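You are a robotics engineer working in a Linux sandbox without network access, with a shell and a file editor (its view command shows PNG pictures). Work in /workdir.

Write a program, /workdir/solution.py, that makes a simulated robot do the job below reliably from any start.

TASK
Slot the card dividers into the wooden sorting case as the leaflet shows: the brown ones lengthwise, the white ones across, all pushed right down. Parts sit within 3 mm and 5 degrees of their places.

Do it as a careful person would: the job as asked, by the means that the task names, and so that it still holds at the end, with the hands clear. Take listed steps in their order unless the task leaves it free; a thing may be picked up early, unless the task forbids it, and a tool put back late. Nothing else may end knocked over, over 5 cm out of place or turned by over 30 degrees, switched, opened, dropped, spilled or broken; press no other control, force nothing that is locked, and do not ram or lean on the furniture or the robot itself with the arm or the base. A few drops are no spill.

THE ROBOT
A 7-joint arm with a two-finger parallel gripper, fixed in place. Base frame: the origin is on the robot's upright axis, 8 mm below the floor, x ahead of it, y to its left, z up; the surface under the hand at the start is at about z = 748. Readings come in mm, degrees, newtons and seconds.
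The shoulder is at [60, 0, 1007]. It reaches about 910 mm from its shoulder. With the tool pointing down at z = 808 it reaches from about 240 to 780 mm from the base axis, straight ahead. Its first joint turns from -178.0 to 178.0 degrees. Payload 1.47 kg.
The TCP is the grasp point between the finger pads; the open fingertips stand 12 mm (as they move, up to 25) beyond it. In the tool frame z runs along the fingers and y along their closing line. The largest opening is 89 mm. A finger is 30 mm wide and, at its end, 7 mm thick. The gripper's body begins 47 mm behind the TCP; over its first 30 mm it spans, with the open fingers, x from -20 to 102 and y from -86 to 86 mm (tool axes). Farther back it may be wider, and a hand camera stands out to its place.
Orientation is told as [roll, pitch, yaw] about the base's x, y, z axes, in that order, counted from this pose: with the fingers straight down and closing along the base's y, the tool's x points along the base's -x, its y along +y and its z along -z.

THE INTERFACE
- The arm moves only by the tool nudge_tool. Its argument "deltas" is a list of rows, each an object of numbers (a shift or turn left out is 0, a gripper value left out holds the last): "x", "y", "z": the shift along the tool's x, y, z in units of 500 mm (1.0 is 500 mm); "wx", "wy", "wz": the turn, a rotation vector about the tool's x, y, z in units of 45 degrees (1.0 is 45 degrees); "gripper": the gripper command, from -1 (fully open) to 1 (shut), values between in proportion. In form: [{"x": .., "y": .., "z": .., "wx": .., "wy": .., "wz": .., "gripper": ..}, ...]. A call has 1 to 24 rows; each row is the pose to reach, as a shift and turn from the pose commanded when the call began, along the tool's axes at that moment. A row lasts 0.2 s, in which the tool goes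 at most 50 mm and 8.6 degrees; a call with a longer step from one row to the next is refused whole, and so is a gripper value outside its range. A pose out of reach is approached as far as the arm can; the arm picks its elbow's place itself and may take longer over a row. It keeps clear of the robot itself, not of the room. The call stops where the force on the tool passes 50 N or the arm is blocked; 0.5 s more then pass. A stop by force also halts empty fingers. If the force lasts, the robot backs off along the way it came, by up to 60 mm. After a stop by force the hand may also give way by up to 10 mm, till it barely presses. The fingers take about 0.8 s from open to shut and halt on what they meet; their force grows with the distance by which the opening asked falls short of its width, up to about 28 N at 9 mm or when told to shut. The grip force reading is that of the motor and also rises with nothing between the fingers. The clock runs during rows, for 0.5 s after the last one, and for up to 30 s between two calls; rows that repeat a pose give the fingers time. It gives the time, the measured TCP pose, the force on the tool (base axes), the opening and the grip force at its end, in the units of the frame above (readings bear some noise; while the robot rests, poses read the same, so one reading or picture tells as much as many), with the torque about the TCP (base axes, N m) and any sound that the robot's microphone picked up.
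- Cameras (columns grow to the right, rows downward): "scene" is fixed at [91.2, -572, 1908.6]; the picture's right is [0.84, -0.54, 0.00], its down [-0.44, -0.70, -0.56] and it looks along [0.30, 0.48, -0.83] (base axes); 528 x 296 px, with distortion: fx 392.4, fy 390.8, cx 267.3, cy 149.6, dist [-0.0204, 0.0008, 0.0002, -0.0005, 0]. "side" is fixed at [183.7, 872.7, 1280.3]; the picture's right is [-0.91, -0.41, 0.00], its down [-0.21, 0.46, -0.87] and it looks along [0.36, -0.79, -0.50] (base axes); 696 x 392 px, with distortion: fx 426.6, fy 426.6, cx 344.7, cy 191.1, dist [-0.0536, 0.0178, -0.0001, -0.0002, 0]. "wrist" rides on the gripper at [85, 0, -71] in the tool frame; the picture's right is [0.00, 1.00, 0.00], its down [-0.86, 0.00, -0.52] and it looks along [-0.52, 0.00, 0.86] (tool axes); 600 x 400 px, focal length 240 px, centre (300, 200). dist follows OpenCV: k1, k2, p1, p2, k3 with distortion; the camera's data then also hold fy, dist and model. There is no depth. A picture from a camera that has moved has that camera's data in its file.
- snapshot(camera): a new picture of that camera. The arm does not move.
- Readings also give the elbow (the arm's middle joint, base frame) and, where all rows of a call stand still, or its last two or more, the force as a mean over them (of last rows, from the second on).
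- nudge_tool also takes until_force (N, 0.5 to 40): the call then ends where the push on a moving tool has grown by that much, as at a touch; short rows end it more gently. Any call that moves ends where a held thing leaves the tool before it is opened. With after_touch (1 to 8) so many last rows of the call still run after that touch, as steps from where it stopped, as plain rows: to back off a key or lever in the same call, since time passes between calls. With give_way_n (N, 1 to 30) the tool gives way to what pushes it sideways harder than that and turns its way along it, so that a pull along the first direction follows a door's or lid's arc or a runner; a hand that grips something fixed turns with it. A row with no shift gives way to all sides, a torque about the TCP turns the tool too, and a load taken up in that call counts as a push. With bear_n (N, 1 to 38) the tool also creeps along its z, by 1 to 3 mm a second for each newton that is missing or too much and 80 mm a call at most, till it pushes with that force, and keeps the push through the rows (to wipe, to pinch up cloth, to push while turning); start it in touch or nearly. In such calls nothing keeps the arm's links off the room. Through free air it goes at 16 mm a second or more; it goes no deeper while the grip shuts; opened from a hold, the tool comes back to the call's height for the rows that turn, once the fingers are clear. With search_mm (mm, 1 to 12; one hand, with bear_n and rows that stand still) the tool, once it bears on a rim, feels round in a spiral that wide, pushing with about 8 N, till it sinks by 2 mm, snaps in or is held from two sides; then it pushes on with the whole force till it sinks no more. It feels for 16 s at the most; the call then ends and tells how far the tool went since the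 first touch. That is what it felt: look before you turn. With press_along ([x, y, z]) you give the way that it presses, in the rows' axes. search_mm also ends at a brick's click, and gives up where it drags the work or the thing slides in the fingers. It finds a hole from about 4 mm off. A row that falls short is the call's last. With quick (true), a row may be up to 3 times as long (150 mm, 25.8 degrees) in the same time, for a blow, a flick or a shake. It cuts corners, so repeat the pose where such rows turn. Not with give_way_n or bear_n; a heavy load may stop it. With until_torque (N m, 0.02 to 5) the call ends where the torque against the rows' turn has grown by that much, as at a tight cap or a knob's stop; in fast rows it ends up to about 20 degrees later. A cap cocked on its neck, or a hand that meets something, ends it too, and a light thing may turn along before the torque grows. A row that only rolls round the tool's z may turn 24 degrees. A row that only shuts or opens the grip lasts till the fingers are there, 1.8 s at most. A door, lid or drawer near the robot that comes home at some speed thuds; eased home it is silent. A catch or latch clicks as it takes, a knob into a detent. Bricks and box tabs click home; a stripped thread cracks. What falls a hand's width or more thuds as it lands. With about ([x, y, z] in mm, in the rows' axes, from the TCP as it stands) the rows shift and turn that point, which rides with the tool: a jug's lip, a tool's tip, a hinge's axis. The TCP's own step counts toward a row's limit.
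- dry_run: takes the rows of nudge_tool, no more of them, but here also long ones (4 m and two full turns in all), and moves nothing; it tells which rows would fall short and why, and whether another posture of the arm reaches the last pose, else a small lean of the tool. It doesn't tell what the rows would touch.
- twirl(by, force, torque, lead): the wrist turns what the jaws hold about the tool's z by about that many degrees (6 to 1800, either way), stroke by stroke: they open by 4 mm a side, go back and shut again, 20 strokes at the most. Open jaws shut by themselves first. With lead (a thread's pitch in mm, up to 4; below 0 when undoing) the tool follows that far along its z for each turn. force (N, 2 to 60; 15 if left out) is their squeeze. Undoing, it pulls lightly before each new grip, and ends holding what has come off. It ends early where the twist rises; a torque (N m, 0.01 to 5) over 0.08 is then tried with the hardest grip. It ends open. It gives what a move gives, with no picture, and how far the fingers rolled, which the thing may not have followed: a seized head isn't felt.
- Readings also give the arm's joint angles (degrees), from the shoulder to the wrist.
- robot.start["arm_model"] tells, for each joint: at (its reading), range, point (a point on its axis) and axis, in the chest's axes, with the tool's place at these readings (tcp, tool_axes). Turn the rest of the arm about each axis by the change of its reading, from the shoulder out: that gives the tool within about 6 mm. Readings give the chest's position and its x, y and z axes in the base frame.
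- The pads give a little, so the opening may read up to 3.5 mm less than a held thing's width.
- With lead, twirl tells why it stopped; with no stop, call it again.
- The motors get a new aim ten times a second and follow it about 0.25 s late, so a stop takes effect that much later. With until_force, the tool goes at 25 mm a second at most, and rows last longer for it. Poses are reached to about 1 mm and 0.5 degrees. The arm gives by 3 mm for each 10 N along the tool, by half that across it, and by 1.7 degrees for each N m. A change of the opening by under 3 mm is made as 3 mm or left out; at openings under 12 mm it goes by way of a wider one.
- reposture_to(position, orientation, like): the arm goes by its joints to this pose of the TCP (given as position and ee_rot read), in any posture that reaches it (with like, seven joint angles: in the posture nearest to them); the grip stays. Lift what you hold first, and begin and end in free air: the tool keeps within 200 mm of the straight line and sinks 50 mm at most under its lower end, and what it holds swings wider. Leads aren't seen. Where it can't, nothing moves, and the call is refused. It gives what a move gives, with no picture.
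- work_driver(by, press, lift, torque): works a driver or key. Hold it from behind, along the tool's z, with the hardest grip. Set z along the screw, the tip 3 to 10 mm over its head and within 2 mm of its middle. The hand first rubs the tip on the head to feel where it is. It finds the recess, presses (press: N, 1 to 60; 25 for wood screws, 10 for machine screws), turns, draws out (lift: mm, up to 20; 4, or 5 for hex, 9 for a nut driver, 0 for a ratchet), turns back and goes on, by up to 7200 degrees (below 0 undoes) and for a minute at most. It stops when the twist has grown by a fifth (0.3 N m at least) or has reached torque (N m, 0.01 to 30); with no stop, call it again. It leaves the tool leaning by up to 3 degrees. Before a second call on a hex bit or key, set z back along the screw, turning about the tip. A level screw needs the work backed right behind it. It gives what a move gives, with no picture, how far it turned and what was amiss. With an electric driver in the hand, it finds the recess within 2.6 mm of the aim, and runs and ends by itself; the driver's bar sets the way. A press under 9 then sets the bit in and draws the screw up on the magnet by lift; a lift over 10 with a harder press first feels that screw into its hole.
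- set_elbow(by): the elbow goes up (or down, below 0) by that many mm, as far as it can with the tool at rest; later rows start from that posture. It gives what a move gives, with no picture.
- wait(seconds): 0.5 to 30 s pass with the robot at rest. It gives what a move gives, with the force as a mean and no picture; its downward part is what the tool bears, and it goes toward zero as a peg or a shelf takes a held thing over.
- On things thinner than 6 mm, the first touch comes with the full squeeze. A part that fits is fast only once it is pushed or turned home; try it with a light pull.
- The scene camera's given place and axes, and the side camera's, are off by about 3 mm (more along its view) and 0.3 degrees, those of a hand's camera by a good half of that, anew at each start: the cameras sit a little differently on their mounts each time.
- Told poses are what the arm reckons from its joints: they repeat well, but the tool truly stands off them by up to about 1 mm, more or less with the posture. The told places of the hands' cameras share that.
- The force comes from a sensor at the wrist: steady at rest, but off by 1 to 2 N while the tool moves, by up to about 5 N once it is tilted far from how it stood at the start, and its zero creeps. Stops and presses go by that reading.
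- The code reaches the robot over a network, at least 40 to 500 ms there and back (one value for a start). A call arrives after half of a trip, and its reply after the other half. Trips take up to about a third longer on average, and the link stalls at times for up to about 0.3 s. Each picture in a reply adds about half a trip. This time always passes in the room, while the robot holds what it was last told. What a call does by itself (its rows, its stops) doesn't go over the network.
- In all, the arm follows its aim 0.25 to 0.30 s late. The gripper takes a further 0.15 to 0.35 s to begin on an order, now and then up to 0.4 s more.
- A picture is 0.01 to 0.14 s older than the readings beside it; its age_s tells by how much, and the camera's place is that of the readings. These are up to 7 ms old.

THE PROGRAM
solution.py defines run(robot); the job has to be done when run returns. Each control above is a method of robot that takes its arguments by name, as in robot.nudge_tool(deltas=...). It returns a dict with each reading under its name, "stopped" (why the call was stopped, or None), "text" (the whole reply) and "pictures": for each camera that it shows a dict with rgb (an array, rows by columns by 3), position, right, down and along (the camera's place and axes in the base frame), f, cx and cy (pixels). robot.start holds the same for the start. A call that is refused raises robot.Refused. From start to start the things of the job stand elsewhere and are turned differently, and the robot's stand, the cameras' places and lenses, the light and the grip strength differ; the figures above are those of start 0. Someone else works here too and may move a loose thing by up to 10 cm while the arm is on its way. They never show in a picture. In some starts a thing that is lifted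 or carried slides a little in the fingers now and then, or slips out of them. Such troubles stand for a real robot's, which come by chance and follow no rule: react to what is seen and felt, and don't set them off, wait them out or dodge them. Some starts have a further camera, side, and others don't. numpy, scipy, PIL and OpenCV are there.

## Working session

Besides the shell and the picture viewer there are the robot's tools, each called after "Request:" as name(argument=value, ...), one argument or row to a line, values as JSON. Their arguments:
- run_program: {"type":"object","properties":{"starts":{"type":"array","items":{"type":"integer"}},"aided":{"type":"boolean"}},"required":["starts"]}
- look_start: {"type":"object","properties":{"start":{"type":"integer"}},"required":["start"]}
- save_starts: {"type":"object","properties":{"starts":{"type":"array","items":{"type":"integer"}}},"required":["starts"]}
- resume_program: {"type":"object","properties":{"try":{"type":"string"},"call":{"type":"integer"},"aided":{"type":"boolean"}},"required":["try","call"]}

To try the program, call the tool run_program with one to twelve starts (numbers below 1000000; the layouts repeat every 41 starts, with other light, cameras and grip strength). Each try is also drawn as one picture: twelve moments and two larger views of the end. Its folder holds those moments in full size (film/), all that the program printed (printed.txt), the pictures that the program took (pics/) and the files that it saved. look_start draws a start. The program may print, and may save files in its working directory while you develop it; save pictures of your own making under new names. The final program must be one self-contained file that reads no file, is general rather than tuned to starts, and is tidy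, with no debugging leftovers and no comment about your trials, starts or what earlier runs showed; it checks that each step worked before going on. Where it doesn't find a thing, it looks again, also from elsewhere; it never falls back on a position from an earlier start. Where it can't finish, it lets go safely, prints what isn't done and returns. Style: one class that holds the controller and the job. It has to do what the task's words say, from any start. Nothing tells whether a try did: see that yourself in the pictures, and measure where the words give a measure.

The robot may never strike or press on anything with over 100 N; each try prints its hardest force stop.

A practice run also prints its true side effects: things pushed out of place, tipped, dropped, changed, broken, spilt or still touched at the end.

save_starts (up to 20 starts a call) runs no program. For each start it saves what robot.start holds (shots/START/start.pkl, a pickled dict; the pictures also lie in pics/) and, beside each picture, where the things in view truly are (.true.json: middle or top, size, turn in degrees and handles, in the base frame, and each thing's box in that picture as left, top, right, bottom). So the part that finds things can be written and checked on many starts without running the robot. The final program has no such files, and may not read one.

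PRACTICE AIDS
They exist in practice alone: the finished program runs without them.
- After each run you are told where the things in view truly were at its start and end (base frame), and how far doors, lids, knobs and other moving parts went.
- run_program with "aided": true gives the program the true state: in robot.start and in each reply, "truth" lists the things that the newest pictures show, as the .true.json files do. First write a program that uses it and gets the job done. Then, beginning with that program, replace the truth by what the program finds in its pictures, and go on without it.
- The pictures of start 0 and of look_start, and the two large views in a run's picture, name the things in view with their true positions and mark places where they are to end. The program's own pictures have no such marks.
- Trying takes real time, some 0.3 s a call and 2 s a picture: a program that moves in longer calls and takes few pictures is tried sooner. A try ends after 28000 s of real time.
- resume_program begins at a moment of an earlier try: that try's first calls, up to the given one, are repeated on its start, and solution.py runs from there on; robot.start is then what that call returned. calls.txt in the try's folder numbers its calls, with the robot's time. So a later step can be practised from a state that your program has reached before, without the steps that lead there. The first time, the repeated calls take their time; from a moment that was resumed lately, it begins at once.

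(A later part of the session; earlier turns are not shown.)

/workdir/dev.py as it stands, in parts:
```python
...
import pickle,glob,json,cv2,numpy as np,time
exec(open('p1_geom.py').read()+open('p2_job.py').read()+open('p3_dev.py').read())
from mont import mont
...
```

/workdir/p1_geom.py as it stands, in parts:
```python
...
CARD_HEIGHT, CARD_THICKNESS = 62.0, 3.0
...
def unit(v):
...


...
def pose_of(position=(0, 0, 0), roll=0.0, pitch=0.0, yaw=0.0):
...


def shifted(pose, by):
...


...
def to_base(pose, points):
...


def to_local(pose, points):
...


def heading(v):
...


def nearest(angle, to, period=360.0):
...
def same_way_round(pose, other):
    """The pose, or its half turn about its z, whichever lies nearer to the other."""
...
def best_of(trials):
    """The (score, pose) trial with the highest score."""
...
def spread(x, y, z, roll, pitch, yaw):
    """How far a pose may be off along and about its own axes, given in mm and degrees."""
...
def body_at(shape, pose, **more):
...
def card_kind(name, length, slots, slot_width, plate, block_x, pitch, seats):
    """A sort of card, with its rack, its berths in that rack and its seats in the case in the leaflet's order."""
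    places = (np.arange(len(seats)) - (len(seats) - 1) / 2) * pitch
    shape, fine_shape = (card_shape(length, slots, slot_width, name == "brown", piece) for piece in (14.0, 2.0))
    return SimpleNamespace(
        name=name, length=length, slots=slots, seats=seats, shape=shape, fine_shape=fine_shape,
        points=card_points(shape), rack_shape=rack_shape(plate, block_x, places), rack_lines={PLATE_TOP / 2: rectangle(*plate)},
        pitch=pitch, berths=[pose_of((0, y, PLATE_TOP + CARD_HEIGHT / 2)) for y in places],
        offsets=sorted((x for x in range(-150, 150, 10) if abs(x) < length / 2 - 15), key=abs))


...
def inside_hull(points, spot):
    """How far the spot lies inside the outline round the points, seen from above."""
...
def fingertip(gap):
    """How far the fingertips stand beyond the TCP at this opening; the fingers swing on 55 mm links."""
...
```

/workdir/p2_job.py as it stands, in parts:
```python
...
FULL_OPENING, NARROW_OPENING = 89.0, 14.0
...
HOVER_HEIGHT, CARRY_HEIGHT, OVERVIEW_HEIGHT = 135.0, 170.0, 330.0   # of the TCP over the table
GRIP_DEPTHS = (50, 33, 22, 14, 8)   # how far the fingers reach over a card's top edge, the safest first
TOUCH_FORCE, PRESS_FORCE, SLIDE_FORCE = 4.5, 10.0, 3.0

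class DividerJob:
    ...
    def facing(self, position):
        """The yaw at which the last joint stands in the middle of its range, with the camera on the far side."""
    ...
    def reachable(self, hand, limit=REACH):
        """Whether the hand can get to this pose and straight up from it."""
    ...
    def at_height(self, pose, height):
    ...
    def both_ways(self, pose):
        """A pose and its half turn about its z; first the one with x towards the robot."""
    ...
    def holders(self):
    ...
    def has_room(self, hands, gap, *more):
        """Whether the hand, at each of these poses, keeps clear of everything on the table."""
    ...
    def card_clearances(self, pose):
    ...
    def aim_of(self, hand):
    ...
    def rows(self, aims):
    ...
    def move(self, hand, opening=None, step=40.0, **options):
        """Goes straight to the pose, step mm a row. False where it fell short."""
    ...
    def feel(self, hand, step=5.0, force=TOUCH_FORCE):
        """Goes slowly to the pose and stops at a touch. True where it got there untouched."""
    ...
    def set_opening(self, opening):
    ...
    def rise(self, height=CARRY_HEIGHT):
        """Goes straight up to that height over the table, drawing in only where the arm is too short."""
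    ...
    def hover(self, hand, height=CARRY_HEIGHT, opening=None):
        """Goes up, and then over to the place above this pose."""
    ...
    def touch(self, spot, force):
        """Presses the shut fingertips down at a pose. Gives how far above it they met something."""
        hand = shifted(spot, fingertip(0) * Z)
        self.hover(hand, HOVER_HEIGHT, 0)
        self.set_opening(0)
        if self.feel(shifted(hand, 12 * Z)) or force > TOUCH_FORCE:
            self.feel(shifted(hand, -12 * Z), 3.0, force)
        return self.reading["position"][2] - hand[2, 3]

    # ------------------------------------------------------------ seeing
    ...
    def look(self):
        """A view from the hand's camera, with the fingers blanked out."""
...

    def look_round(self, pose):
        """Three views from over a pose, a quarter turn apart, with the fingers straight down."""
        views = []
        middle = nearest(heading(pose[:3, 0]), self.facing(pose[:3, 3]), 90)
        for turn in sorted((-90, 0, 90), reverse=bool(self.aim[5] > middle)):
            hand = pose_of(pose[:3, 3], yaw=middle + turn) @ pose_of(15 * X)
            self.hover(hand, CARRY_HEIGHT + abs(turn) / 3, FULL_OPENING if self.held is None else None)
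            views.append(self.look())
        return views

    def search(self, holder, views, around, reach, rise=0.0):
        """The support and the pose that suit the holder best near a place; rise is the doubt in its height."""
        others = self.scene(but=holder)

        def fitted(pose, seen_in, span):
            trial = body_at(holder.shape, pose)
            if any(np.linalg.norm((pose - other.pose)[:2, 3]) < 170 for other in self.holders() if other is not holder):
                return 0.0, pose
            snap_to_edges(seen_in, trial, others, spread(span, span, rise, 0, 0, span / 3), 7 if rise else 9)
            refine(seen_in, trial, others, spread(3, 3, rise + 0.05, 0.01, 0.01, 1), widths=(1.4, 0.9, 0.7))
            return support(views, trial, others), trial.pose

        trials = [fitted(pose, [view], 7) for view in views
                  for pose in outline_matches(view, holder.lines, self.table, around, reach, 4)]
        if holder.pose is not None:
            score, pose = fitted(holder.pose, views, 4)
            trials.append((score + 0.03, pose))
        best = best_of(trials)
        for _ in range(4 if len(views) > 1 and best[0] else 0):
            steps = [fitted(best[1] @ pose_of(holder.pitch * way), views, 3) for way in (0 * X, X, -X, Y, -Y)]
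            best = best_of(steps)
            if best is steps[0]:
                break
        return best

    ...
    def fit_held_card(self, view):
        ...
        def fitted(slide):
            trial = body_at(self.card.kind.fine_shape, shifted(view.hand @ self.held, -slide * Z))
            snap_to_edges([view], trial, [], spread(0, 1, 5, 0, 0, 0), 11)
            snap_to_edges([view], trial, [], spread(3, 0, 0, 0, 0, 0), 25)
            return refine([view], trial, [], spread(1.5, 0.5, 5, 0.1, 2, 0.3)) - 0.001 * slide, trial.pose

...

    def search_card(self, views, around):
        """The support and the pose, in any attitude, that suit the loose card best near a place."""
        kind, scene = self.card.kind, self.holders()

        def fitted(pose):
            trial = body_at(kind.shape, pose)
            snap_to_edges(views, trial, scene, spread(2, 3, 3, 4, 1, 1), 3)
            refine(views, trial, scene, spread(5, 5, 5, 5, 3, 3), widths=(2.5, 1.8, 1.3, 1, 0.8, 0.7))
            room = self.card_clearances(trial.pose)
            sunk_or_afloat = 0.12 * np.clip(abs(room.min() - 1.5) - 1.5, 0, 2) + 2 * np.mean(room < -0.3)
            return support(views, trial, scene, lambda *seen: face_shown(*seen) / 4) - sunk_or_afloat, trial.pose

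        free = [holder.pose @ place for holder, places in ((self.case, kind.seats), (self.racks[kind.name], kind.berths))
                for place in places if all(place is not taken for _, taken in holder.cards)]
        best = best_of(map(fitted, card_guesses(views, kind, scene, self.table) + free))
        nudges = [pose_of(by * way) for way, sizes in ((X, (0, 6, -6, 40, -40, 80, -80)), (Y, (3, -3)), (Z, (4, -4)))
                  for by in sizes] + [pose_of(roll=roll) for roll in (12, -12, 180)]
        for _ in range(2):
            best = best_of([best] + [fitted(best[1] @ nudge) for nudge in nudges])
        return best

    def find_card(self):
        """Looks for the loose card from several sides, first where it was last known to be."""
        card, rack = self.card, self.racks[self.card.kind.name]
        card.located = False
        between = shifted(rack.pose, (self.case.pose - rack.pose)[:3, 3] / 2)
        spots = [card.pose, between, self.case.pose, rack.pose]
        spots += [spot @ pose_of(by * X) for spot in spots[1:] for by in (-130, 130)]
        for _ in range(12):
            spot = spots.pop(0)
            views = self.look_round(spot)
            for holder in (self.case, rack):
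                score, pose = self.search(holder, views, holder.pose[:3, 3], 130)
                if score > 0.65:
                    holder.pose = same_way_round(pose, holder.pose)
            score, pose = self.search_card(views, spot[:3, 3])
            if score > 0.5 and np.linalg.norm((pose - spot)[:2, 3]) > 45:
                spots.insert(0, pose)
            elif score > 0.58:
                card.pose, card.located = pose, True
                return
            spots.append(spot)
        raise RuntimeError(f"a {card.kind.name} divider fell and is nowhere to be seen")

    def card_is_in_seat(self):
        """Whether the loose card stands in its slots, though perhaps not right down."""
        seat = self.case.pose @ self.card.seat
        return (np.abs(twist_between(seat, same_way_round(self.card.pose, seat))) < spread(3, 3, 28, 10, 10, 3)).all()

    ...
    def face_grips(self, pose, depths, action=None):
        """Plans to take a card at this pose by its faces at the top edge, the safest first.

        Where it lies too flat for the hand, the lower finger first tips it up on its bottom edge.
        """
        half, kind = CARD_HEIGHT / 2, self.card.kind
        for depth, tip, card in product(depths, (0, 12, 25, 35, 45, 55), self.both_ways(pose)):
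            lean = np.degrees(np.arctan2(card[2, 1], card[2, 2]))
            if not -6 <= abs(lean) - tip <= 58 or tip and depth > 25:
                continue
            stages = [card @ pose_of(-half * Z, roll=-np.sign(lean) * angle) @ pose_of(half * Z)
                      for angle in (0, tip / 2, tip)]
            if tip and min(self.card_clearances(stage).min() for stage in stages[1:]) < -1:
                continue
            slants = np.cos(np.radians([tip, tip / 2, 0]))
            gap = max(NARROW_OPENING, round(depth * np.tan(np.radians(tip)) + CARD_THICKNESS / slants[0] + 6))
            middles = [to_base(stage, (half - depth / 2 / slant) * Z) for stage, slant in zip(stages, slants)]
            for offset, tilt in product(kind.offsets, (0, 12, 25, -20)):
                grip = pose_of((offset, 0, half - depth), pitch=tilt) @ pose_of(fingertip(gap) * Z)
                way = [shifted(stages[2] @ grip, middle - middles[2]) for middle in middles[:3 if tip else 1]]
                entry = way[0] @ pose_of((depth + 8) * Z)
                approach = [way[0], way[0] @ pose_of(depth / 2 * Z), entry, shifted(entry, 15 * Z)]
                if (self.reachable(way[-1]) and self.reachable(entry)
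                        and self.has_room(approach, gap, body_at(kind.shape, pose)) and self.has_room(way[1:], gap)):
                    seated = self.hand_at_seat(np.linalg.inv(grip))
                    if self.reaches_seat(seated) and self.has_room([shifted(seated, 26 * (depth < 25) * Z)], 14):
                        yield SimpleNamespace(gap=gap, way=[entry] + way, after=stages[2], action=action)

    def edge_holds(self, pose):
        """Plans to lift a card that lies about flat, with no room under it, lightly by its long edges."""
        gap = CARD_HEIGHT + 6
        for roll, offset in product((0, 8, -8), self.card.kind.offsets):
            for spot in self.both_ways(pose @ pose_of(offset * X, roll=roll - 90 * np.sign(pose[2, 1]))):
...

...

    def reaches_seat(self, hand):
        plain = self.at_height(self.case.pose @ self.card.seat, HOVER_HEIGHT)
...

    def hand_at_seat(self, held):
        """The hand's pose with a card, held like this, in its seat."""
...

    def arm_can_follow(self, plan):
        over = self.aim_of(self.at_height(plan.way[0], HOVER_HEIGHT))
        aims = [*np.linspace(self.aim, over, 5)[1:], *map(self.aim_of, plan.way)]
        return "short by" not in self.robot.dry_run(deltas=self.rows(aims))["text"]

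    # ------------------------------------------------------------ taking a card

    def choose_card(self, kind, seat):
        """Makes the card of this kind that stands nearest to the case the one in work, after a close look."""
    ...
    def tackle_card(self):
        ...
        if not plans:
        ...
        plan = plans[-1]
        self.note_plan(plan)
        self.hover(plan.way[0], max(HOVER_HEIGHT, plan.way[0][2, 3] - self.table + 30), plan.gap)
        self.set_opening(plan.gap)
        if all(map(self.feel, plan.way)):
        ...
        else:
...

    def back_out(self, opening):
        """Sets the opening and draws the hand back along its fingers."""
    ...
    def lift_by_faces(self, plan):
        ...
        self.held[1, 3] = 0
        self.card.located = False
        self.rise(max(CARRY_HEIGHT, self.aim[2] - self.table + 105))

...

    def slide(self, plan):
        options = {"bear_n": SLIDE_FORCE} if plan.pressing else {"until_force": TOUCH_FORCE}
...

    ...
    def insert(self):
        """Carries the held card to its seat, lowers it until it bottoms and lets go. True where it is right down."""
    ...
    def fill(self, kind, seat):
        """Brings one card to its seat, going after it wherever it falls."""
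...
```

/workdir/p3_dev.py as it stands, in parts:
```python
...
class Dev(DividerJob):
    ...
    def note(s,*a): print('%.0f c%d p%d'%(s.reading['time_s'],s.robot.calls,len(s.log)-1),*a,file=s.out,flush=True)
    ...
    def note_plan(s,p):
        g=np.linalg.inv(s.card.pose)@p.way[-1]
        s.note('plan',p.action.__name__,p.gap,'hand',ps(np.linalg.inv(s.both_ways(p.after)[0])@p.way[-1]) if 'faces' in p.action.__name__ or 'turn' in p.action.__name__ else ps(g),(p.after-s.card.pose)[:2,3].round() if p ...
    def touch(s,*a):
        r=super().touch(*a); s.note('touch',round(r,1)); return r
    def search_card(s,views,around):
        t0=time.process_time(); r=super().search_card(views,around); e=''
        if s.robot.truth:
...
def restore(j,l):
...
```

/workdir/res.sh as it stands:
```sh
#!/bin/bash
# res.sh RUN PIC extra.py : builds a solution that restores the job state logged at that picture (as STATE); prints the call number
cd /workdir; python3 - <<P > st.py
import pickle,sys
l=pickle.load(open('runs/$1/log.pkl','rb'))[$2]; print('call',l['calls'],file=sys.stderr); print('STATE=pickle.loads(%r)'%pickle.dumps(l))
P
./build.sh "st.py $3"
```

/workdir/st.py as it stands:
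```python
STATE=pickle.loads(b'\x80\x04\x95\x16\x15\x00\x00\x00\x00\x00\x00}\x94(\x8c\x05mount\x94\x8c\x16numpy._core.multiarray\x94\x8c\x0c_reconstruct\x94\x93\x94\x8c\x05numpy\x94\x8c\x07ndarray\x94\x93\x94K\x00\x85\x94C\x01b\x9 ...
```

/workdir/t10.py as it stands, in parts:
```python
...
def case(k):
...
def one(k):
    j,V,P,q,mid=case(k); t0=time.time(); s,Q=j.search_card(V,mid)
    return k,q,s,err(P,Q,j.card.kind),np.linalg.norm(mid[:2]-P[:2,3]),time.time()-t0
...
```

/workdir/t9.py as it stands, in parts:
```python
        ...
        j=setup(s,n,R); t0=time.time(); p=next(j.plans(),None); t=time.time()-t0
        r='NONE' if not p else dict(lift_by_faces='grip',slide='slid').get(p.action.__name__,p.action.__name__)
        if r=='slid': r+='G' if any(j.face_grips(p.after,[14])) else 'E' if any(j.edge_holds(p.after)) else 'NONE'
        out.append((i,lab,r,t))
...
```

View /workdir/m1.png

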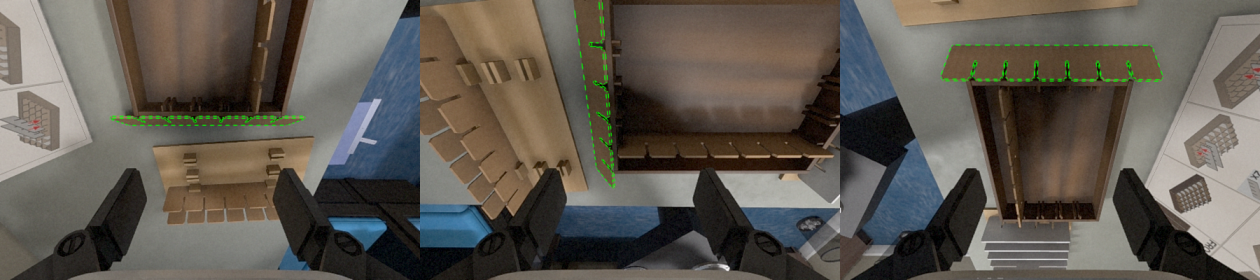

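```bash
cd /workdir && python3 - <<'E'
s=open('p1_geom.py').read()
s=s.replace("abs(x) < length / 2 - 15","abs(x) < length / 2 - 5")
open('p1_geom.py','w').write(s)
s=open('p2_job.py').read()
def sub(a,b,new):
    global s
    i=s.index(a); k=s.index(b,i); s=s[:i]+new+s[k:]
sub("    def look_round","    def search(",'''    def look_round(self, pose, back=-15.0):
        """Three views of a pose, a quarter turn apart, with the fingers straight down and this far back from it."""
        views = []
        middle = nearest(heading(pose[:3, 0]), self.facing(pose[:3, 3]), 90)
        for turn in sorted((-90, 0, 90), reverse=bool(self.aim[5] > middle)):
            hand = pose_of(pose[:3, 3], yaw=middle + turn) @ pose_of(-back * X)
            self.hover(hand, CARRY_HEIGHT + abs(turn) / 3, FULL_OPENING if self.held is None else None)
            views.append(self.look())
        return views

''')
s=s.replace("spread(0, 1, 5, 0, 0, 0), 11)","spread(0, 1, 5, 0, 6, 0), 11)")
s=s.replace("def search_card(self, views, around):","def search_card(self, views):").replace("that suit the loose card best near a place.","that suit the loose card best.")
sub("        free = [holder.pose @ place","        best = best_of(map(fitted, card_guesses",'''        free = [holder.pose @ place
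                for holder, places in ((self.case, kind.seats), (self.racks[kind.name], kind.berths))
                for place in places if all(place is not taken for _, taken in holder.cards)]
''')
sub("    def find_card","    def card_is_in_seat",'''    def find_card(self):
        """Looks for the loose card from several sides, first where it was last known to be."""
        card, rack = self.card, self.racks[self.card.kind.name]
        card.located = False
        between = shifted(rack.pose, (self.case.pose - rack.pose)[:3, 3] / 2)
        spots = [card.pose] + [spot @ pose_of(by * X, yaw=by / 4)
                               for by in (0, -120, 120, 60) for spot in (between, self.case.pose, rack.pose)]
        views = []
        for _ in range(len(spots)):
            spot = spots.pop(0)
            views = self.look_round(pose_of(spot[:3, 3], yaw=heading(spot[:3, 0]) + 45), 25) + views[:3]
            for holder in (self.case, rack):
                score, pose = self.search(holder, views[:3], holder.pose[:3, 3], 130)
                if score > (0.5 if np.linalg.norm((pose - holder.pose)[:3, 3]) < 10 else 0.68):
                    holder.pose = same_way_round(pose, holder.pose)
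            score, pose = self.search_card(views)
            if score > 0.5 and np.linalg.norm((pose - spot)[:2, 3]) > 75:
                spots.insert(0, pose)
            elif score > 0.58:
                unmoved = np.linalg.norm((pose - card.lay_at)[:3, 3]) < 4
                card.pose, card.located, card.setbacks = pose, True, card.setbacks + 1 if unmoved else 0
                return
        raise RuntimeError(f"a {card.kind.name} divider fell and is nowhere to be seen")

''')
sub("    def edge_holds","    def reaches_seat",'''    def edge_holds(self, pose, farthest):
        """Plans to lift a card that lies about flat, with no room under it, lightly by its long edges."""
        gap = CARD_HEIGHT + 6
        for offset, roll in product((x for x in self.card.kind.offsets if abs(x) <= farthest), (0, 8, -8)):
            for spot in self.both_ways(pose @ pose_of(offset * X, roll=roll - 90 * np.sign(pose[2, 1]))):
                hand = spot @ pose_of((fingertip(gap) + 1.5 + CARD_HEIGHT / 2 * np.radians(abs(roll))) * Z)
                if hand[2, 2] > 0.6 and self.reachable(hand) and self.has_room([hand], gap):
                    yield SimpleNamespace(gap=gap, way=[hand @ pose_of(10 * Z)], action=self.lift_by_edges)

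    def slides(self):
        """Plans to slide the loose card along what it rests on, the shortest first.

        The fingertips press on the middle of a card that lies flat, and push at the end of one that leans.
        """
        pose, kind = self.card.pose, self.card.kind
        flat = abs(pose[2, 1]) > 0.95
        ground = np.concatenate([to_base(body.pose, body.shape.middle) for body in self.holders() + self.bystanders])
        least = min(self.card_clearances(pose).min(), 0) - 0.5
        for distance, turn in product((15, 30, 45, 60, 80, 100, 125, 150), range(0, 360, 90 if flat else 180)):
            frame = pose_of(pose[:3, 3], yaw=heading(pose[:3, 0]) + turn)
            steps = np.outer(range(distance + 5, -1, -5), frame[:3, 0])
            after = shifted(pose, steps[1])
            resting = to_base(after, kind.points)[self.card_clearances(after) < 3.5]
            if (min(inside_hull(ground, after[:3, 3]), inside_hull(resting, after[:3, 3])) < 5
                    or any(self.card_clearances(shifted(pose, step)).min() < least for step in steps)):
                continue
            for side, yaw in product((0, 8, -8), (90, -90, 0, 180) if flat else (90, -90)):
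                spot = (0, side, 8) if flat else (-kind.length / 2 - 18, side, -4)
                hand = frame @ pose_of(spot + fingertip(0) * Z, yaw=yaw)
                hands = [shifted(hand, step) for step in steps]
                if all(map(self.reachable, hands)) and self.has_room(hands, 0):
                    yield SimpleNamespace(gap=0, way=[hand], after=after, action=self.drag if flat else self.push,
                                          travel=(distance + (2 if flat else 10)) * frame[:3, 0])
                    break

    def rockings(self):
        """Plans to draw the upper edge of a steeply leaning card away from what it leans on, till it tips over."""
        pose = self.card.pose
        up = pose[:3, 2] * np.sign(pose[2, 2])
        away = -unit(up * (1, 1, 0))
        for offset, yaw in product((0, 40, -40), (90, -90)):
            crest = to_base(pose, offset * X) + CARD_HEIGHT / 2 * up
            hand = pose_of(crest + 6 * away + (fingertip(0) + 12) * Z, yaw=heading(away) + yaw)
            if 0.72 < up[2] < 0.998 and self.reachable(hand) and self.has_room([hand], 0):
                yield SimpleNamespace(gap=0, way=[hand], after=pose, action=self.rock_over,
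                                      travel=10 * away - CARD_HEIGHT * up * (1, 1, 0))

    def plans(self):
        """All plans for the loose card: a grip on its faces, else a step that leads towards one."""
        pose = self.card.pose
        yield from self.face_grips(pose, GRIP_DEPTHS, self.lift_by_faces)
        slides = list(self.slides())
        yield from (plan for plan in slides if any(self.face_grips(plan.after, [14])))
        yield from self.face_grips(pose, [5], self.lift_by_faces)
        yield from self.face_grips(pose @ pose_of(roll=180), (14, 8, 5), self.turn_over)
        yield from self.rockings()
        for farthest in (50, 120):
            yield from self.edge_holds(pose, farthest)
            yield from (plan for plan in slides if any(self.edge_holds(plan.after, farthest - 10)))
        yield from reversed(slides)

''')
sub("    def arm_can_follow","    # ---",'''    def arm_can_follow(self, plan):
        """Asks the robot whether its arm can take the plan's way; a wide turn of the hand is made beforehand."""
        aims = [self.aim_of(hand) for hand in [self.at_height(plan.way[0], HOVER_HEIGHT)] + plan.way]
        if abs(aims[0][5] - self.aim[5]) > 90:
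            self.hover(pose_of(aims[0][:3], yaw=aims[0][5]))
        return "short by" not in self.robot.dry_run(deltas=self.rows(aims))["text"]

''')
sub("            middles = [to_base","    def edge_holds",'''            lowering = (to_base(card, (half - depth / 2 / slant) * Z) - to_base(raised, (half - depth / 2) * Z))
            for offset, tilt in product(kind.offsets, (0, 12, 25, -20)):
                grip = pose_of((offset, 0, half - depth), pitch=tilt) @ pose_of(fingertip(gap) * Z)
                hand = shifted(raised @ grip, lowering)
                entry = hand @ pose_of((depth + 8) * Z)
                approach = [hand, hand @ pose_of(depth / 2 * Z), entry, shifted(entry, 15 * Z)]
                if (self.reachable(hand) and self.reachable(entry)
                        and self.has_room(approach, gap, body_at(kind.shape, pose))
                        and self.has_room([raised @ grip], CARD_THICKNESS) and self.suits_seat(grip, depth)):
                    yield SimpleNamespace(gap=gap, way=[entry, hand], after=raised, travel=-lowering, action=action)

''')
sub("            stages = [card @","            lowering",'''            halfway, raised = (card @ pose_of(-half * Z, roll=-np.sign(lean) * angle) @ pose_of(half * Z)
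                               for angle in (tip / 2, tip))
            if tip and min(self.card_clearances(stage).min() for stage in (halfway, raised)) < -1:
                continue
            slant = np.cos(np.radians(tip))
            gap = max(NARROW_OPENING, round((depth * np.sin(np.radians(tip)) + CARD_THICKNESS) / slant + 6))
''')
s=s.replace("lowering = (to_base(card, (half - depth / 2 / slant) * Z) - to_base(raised, (half - depth / 2) * Z))","lowering = to_base(card, (half - depth / 2 / slant) * Z) - to_base(raised, (half - depth / 2) * Z)")
s=s.replace("Where it lies too flat for the hand, the lower finger first tips it up on its bottom edge.","Where it lies too flat for the hand, the fingers pinch it aslant and tip it up on its bottom edge.")
s=s.replace('''    def hand_at_seat(self, held):''','''    def suits_seat(self, grip, depth):
        """Whether a card so gripped can be seated; from a shallow grip it may be let go early and pressed home."""
        hand = self.hand_at_seat(np.linalg.inv(grip))
        return self.reaches_seat(hand) and self.has_room([shifted(hand, 26 * (depth < 25) * Z)], NARROW_OPENING)

    def hand_at_seat(self, held):''')
s=s.replace('''        self.note_plan(plan)
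''','''        self.note_plan(plan)
        self.card.lay_at = self.card.pose
''')
s=s.replace('''        self.set_opening(0)
        if not 1.2 <''','''        self.set_opening(0)
        if plan.travel.any():
            self.move(shifted(self.hand(), plan.travel), step=5)
            self.set_opening(0)
        if not 1.2 <''').replace('''        self.card.located = False
        self.rise(max''','''        self.card.located, self.card.setbacks = False, -1
        self.rise(max''').replace("if plan.travel.any():","if np.linalg.norm(plan.travel) > 1:")
sub("    def slide(self, plan)","    # ---",'''    def push(self, plan):
        self.feel(shifted(self.hand(), plan.travel))
        self.move(shifted(self.hand(), -3 * unit(plan.travel)))
        self.back_out(0)
        self.card.pose = plan.after

    def drag(self, plan, step=5.0):
        if not self.feel(shifted(self.hand(), -18 * Z), 2.5):
            self.move(shifted(self.hand(), plan.travel), step=step, bear_n=DRAG_FORCE)
            self.card.pose = plan.after
        self.back_out(0)

    def rock_over(self, plan):
        """Feels for the card's upper edge beside the higher thing that it leans on, and drags it over."""
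        hand = plan.way[0]
        for _ in range(3):
            self.feel(shifted(hand, -20 * Z), 2.5)
            on_card = self.reading["position"][2] < hand[2, 3] - 9
            hand = shifted(hand, 0 if on_card else 1.2 * unit(plan.travel))
            self.move(hand)
            if on_card:
                break
        self.drag(plan, 2.5)

''')
s=s.replace("SLIDE_FORCE = 4.5, 10.0, 3.0","DRAG_FORCE = 4.5, 10.0, 4.0")
open('p2_job.py','w').write(s)
s=open('p3_dev.py').read().replace("search_card(s,views,around)","search_card(s,views)").replace("search_card(views,around)","search_card(views)").replace("(p.after-s.card.pose)[:2,3].round() if p.action.__name__=='slide' else ''","to_local(s.card.pose,s.card.pose[:3,3]+p.travel).round() if p.gap==0 else ''")
open('p3_dev.py','w').write(s)
E
sed -i 's/search_card(V,mid)/search_card(V)/' t10.py; sed -i "s/slide='slid'/drag='slid',push='slid'/; s/j.edge_holds(p.after)/j.edge_holds(p.after,120)/" t9.py
cat > x4.py <<'E'
def run(robot):
    j=Dev(robot); restore(j,STATE); c=j.card; c.lay_at=np.eye(4)
    def choose(kind,seat): j.find_card()
    j.choose_card=choose
    try: j.fill(c.kind,c.seat)
    except Exception: j.note(traceback.format_exc()[-400:])
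    j.note('END',len(j.case.cards),'nofollow',getattr(j,'nofollow',0))
E
./res.sh 014_start27 12 x4.py
```

```text
call 76
```

```bash
cd /workdir && ls && wc -l p1_geom.py p2_job.py p3_dev.py
```

```text
aided.py
base.py
base2.py
build.sh
cal.pkl
cov.py
cov0.pkl
cov1.pkl
dev.py
drops.pkl
drops.py
m1.png
m2.png
mkset.py
mont.py
p1_geom.py
p1_old.py
p2_job.py
p2_old.py
p3_dev.py
pics
rep.py
res.sh
runs
set.pkl
shots
solution.py
st.py
start0
summ.py
summ.txt
summ2.py
t1.py
t10.py
t2.py
t3.py
t4.py
t5.py
t6.py
t7.py
t8.py
t9.py
tri.py
x1.py
x2.py
x3.py
x4.py
  650 p1_geom.py
  621 p2_job.py
   66 p3_dev.py
 1337 total
```

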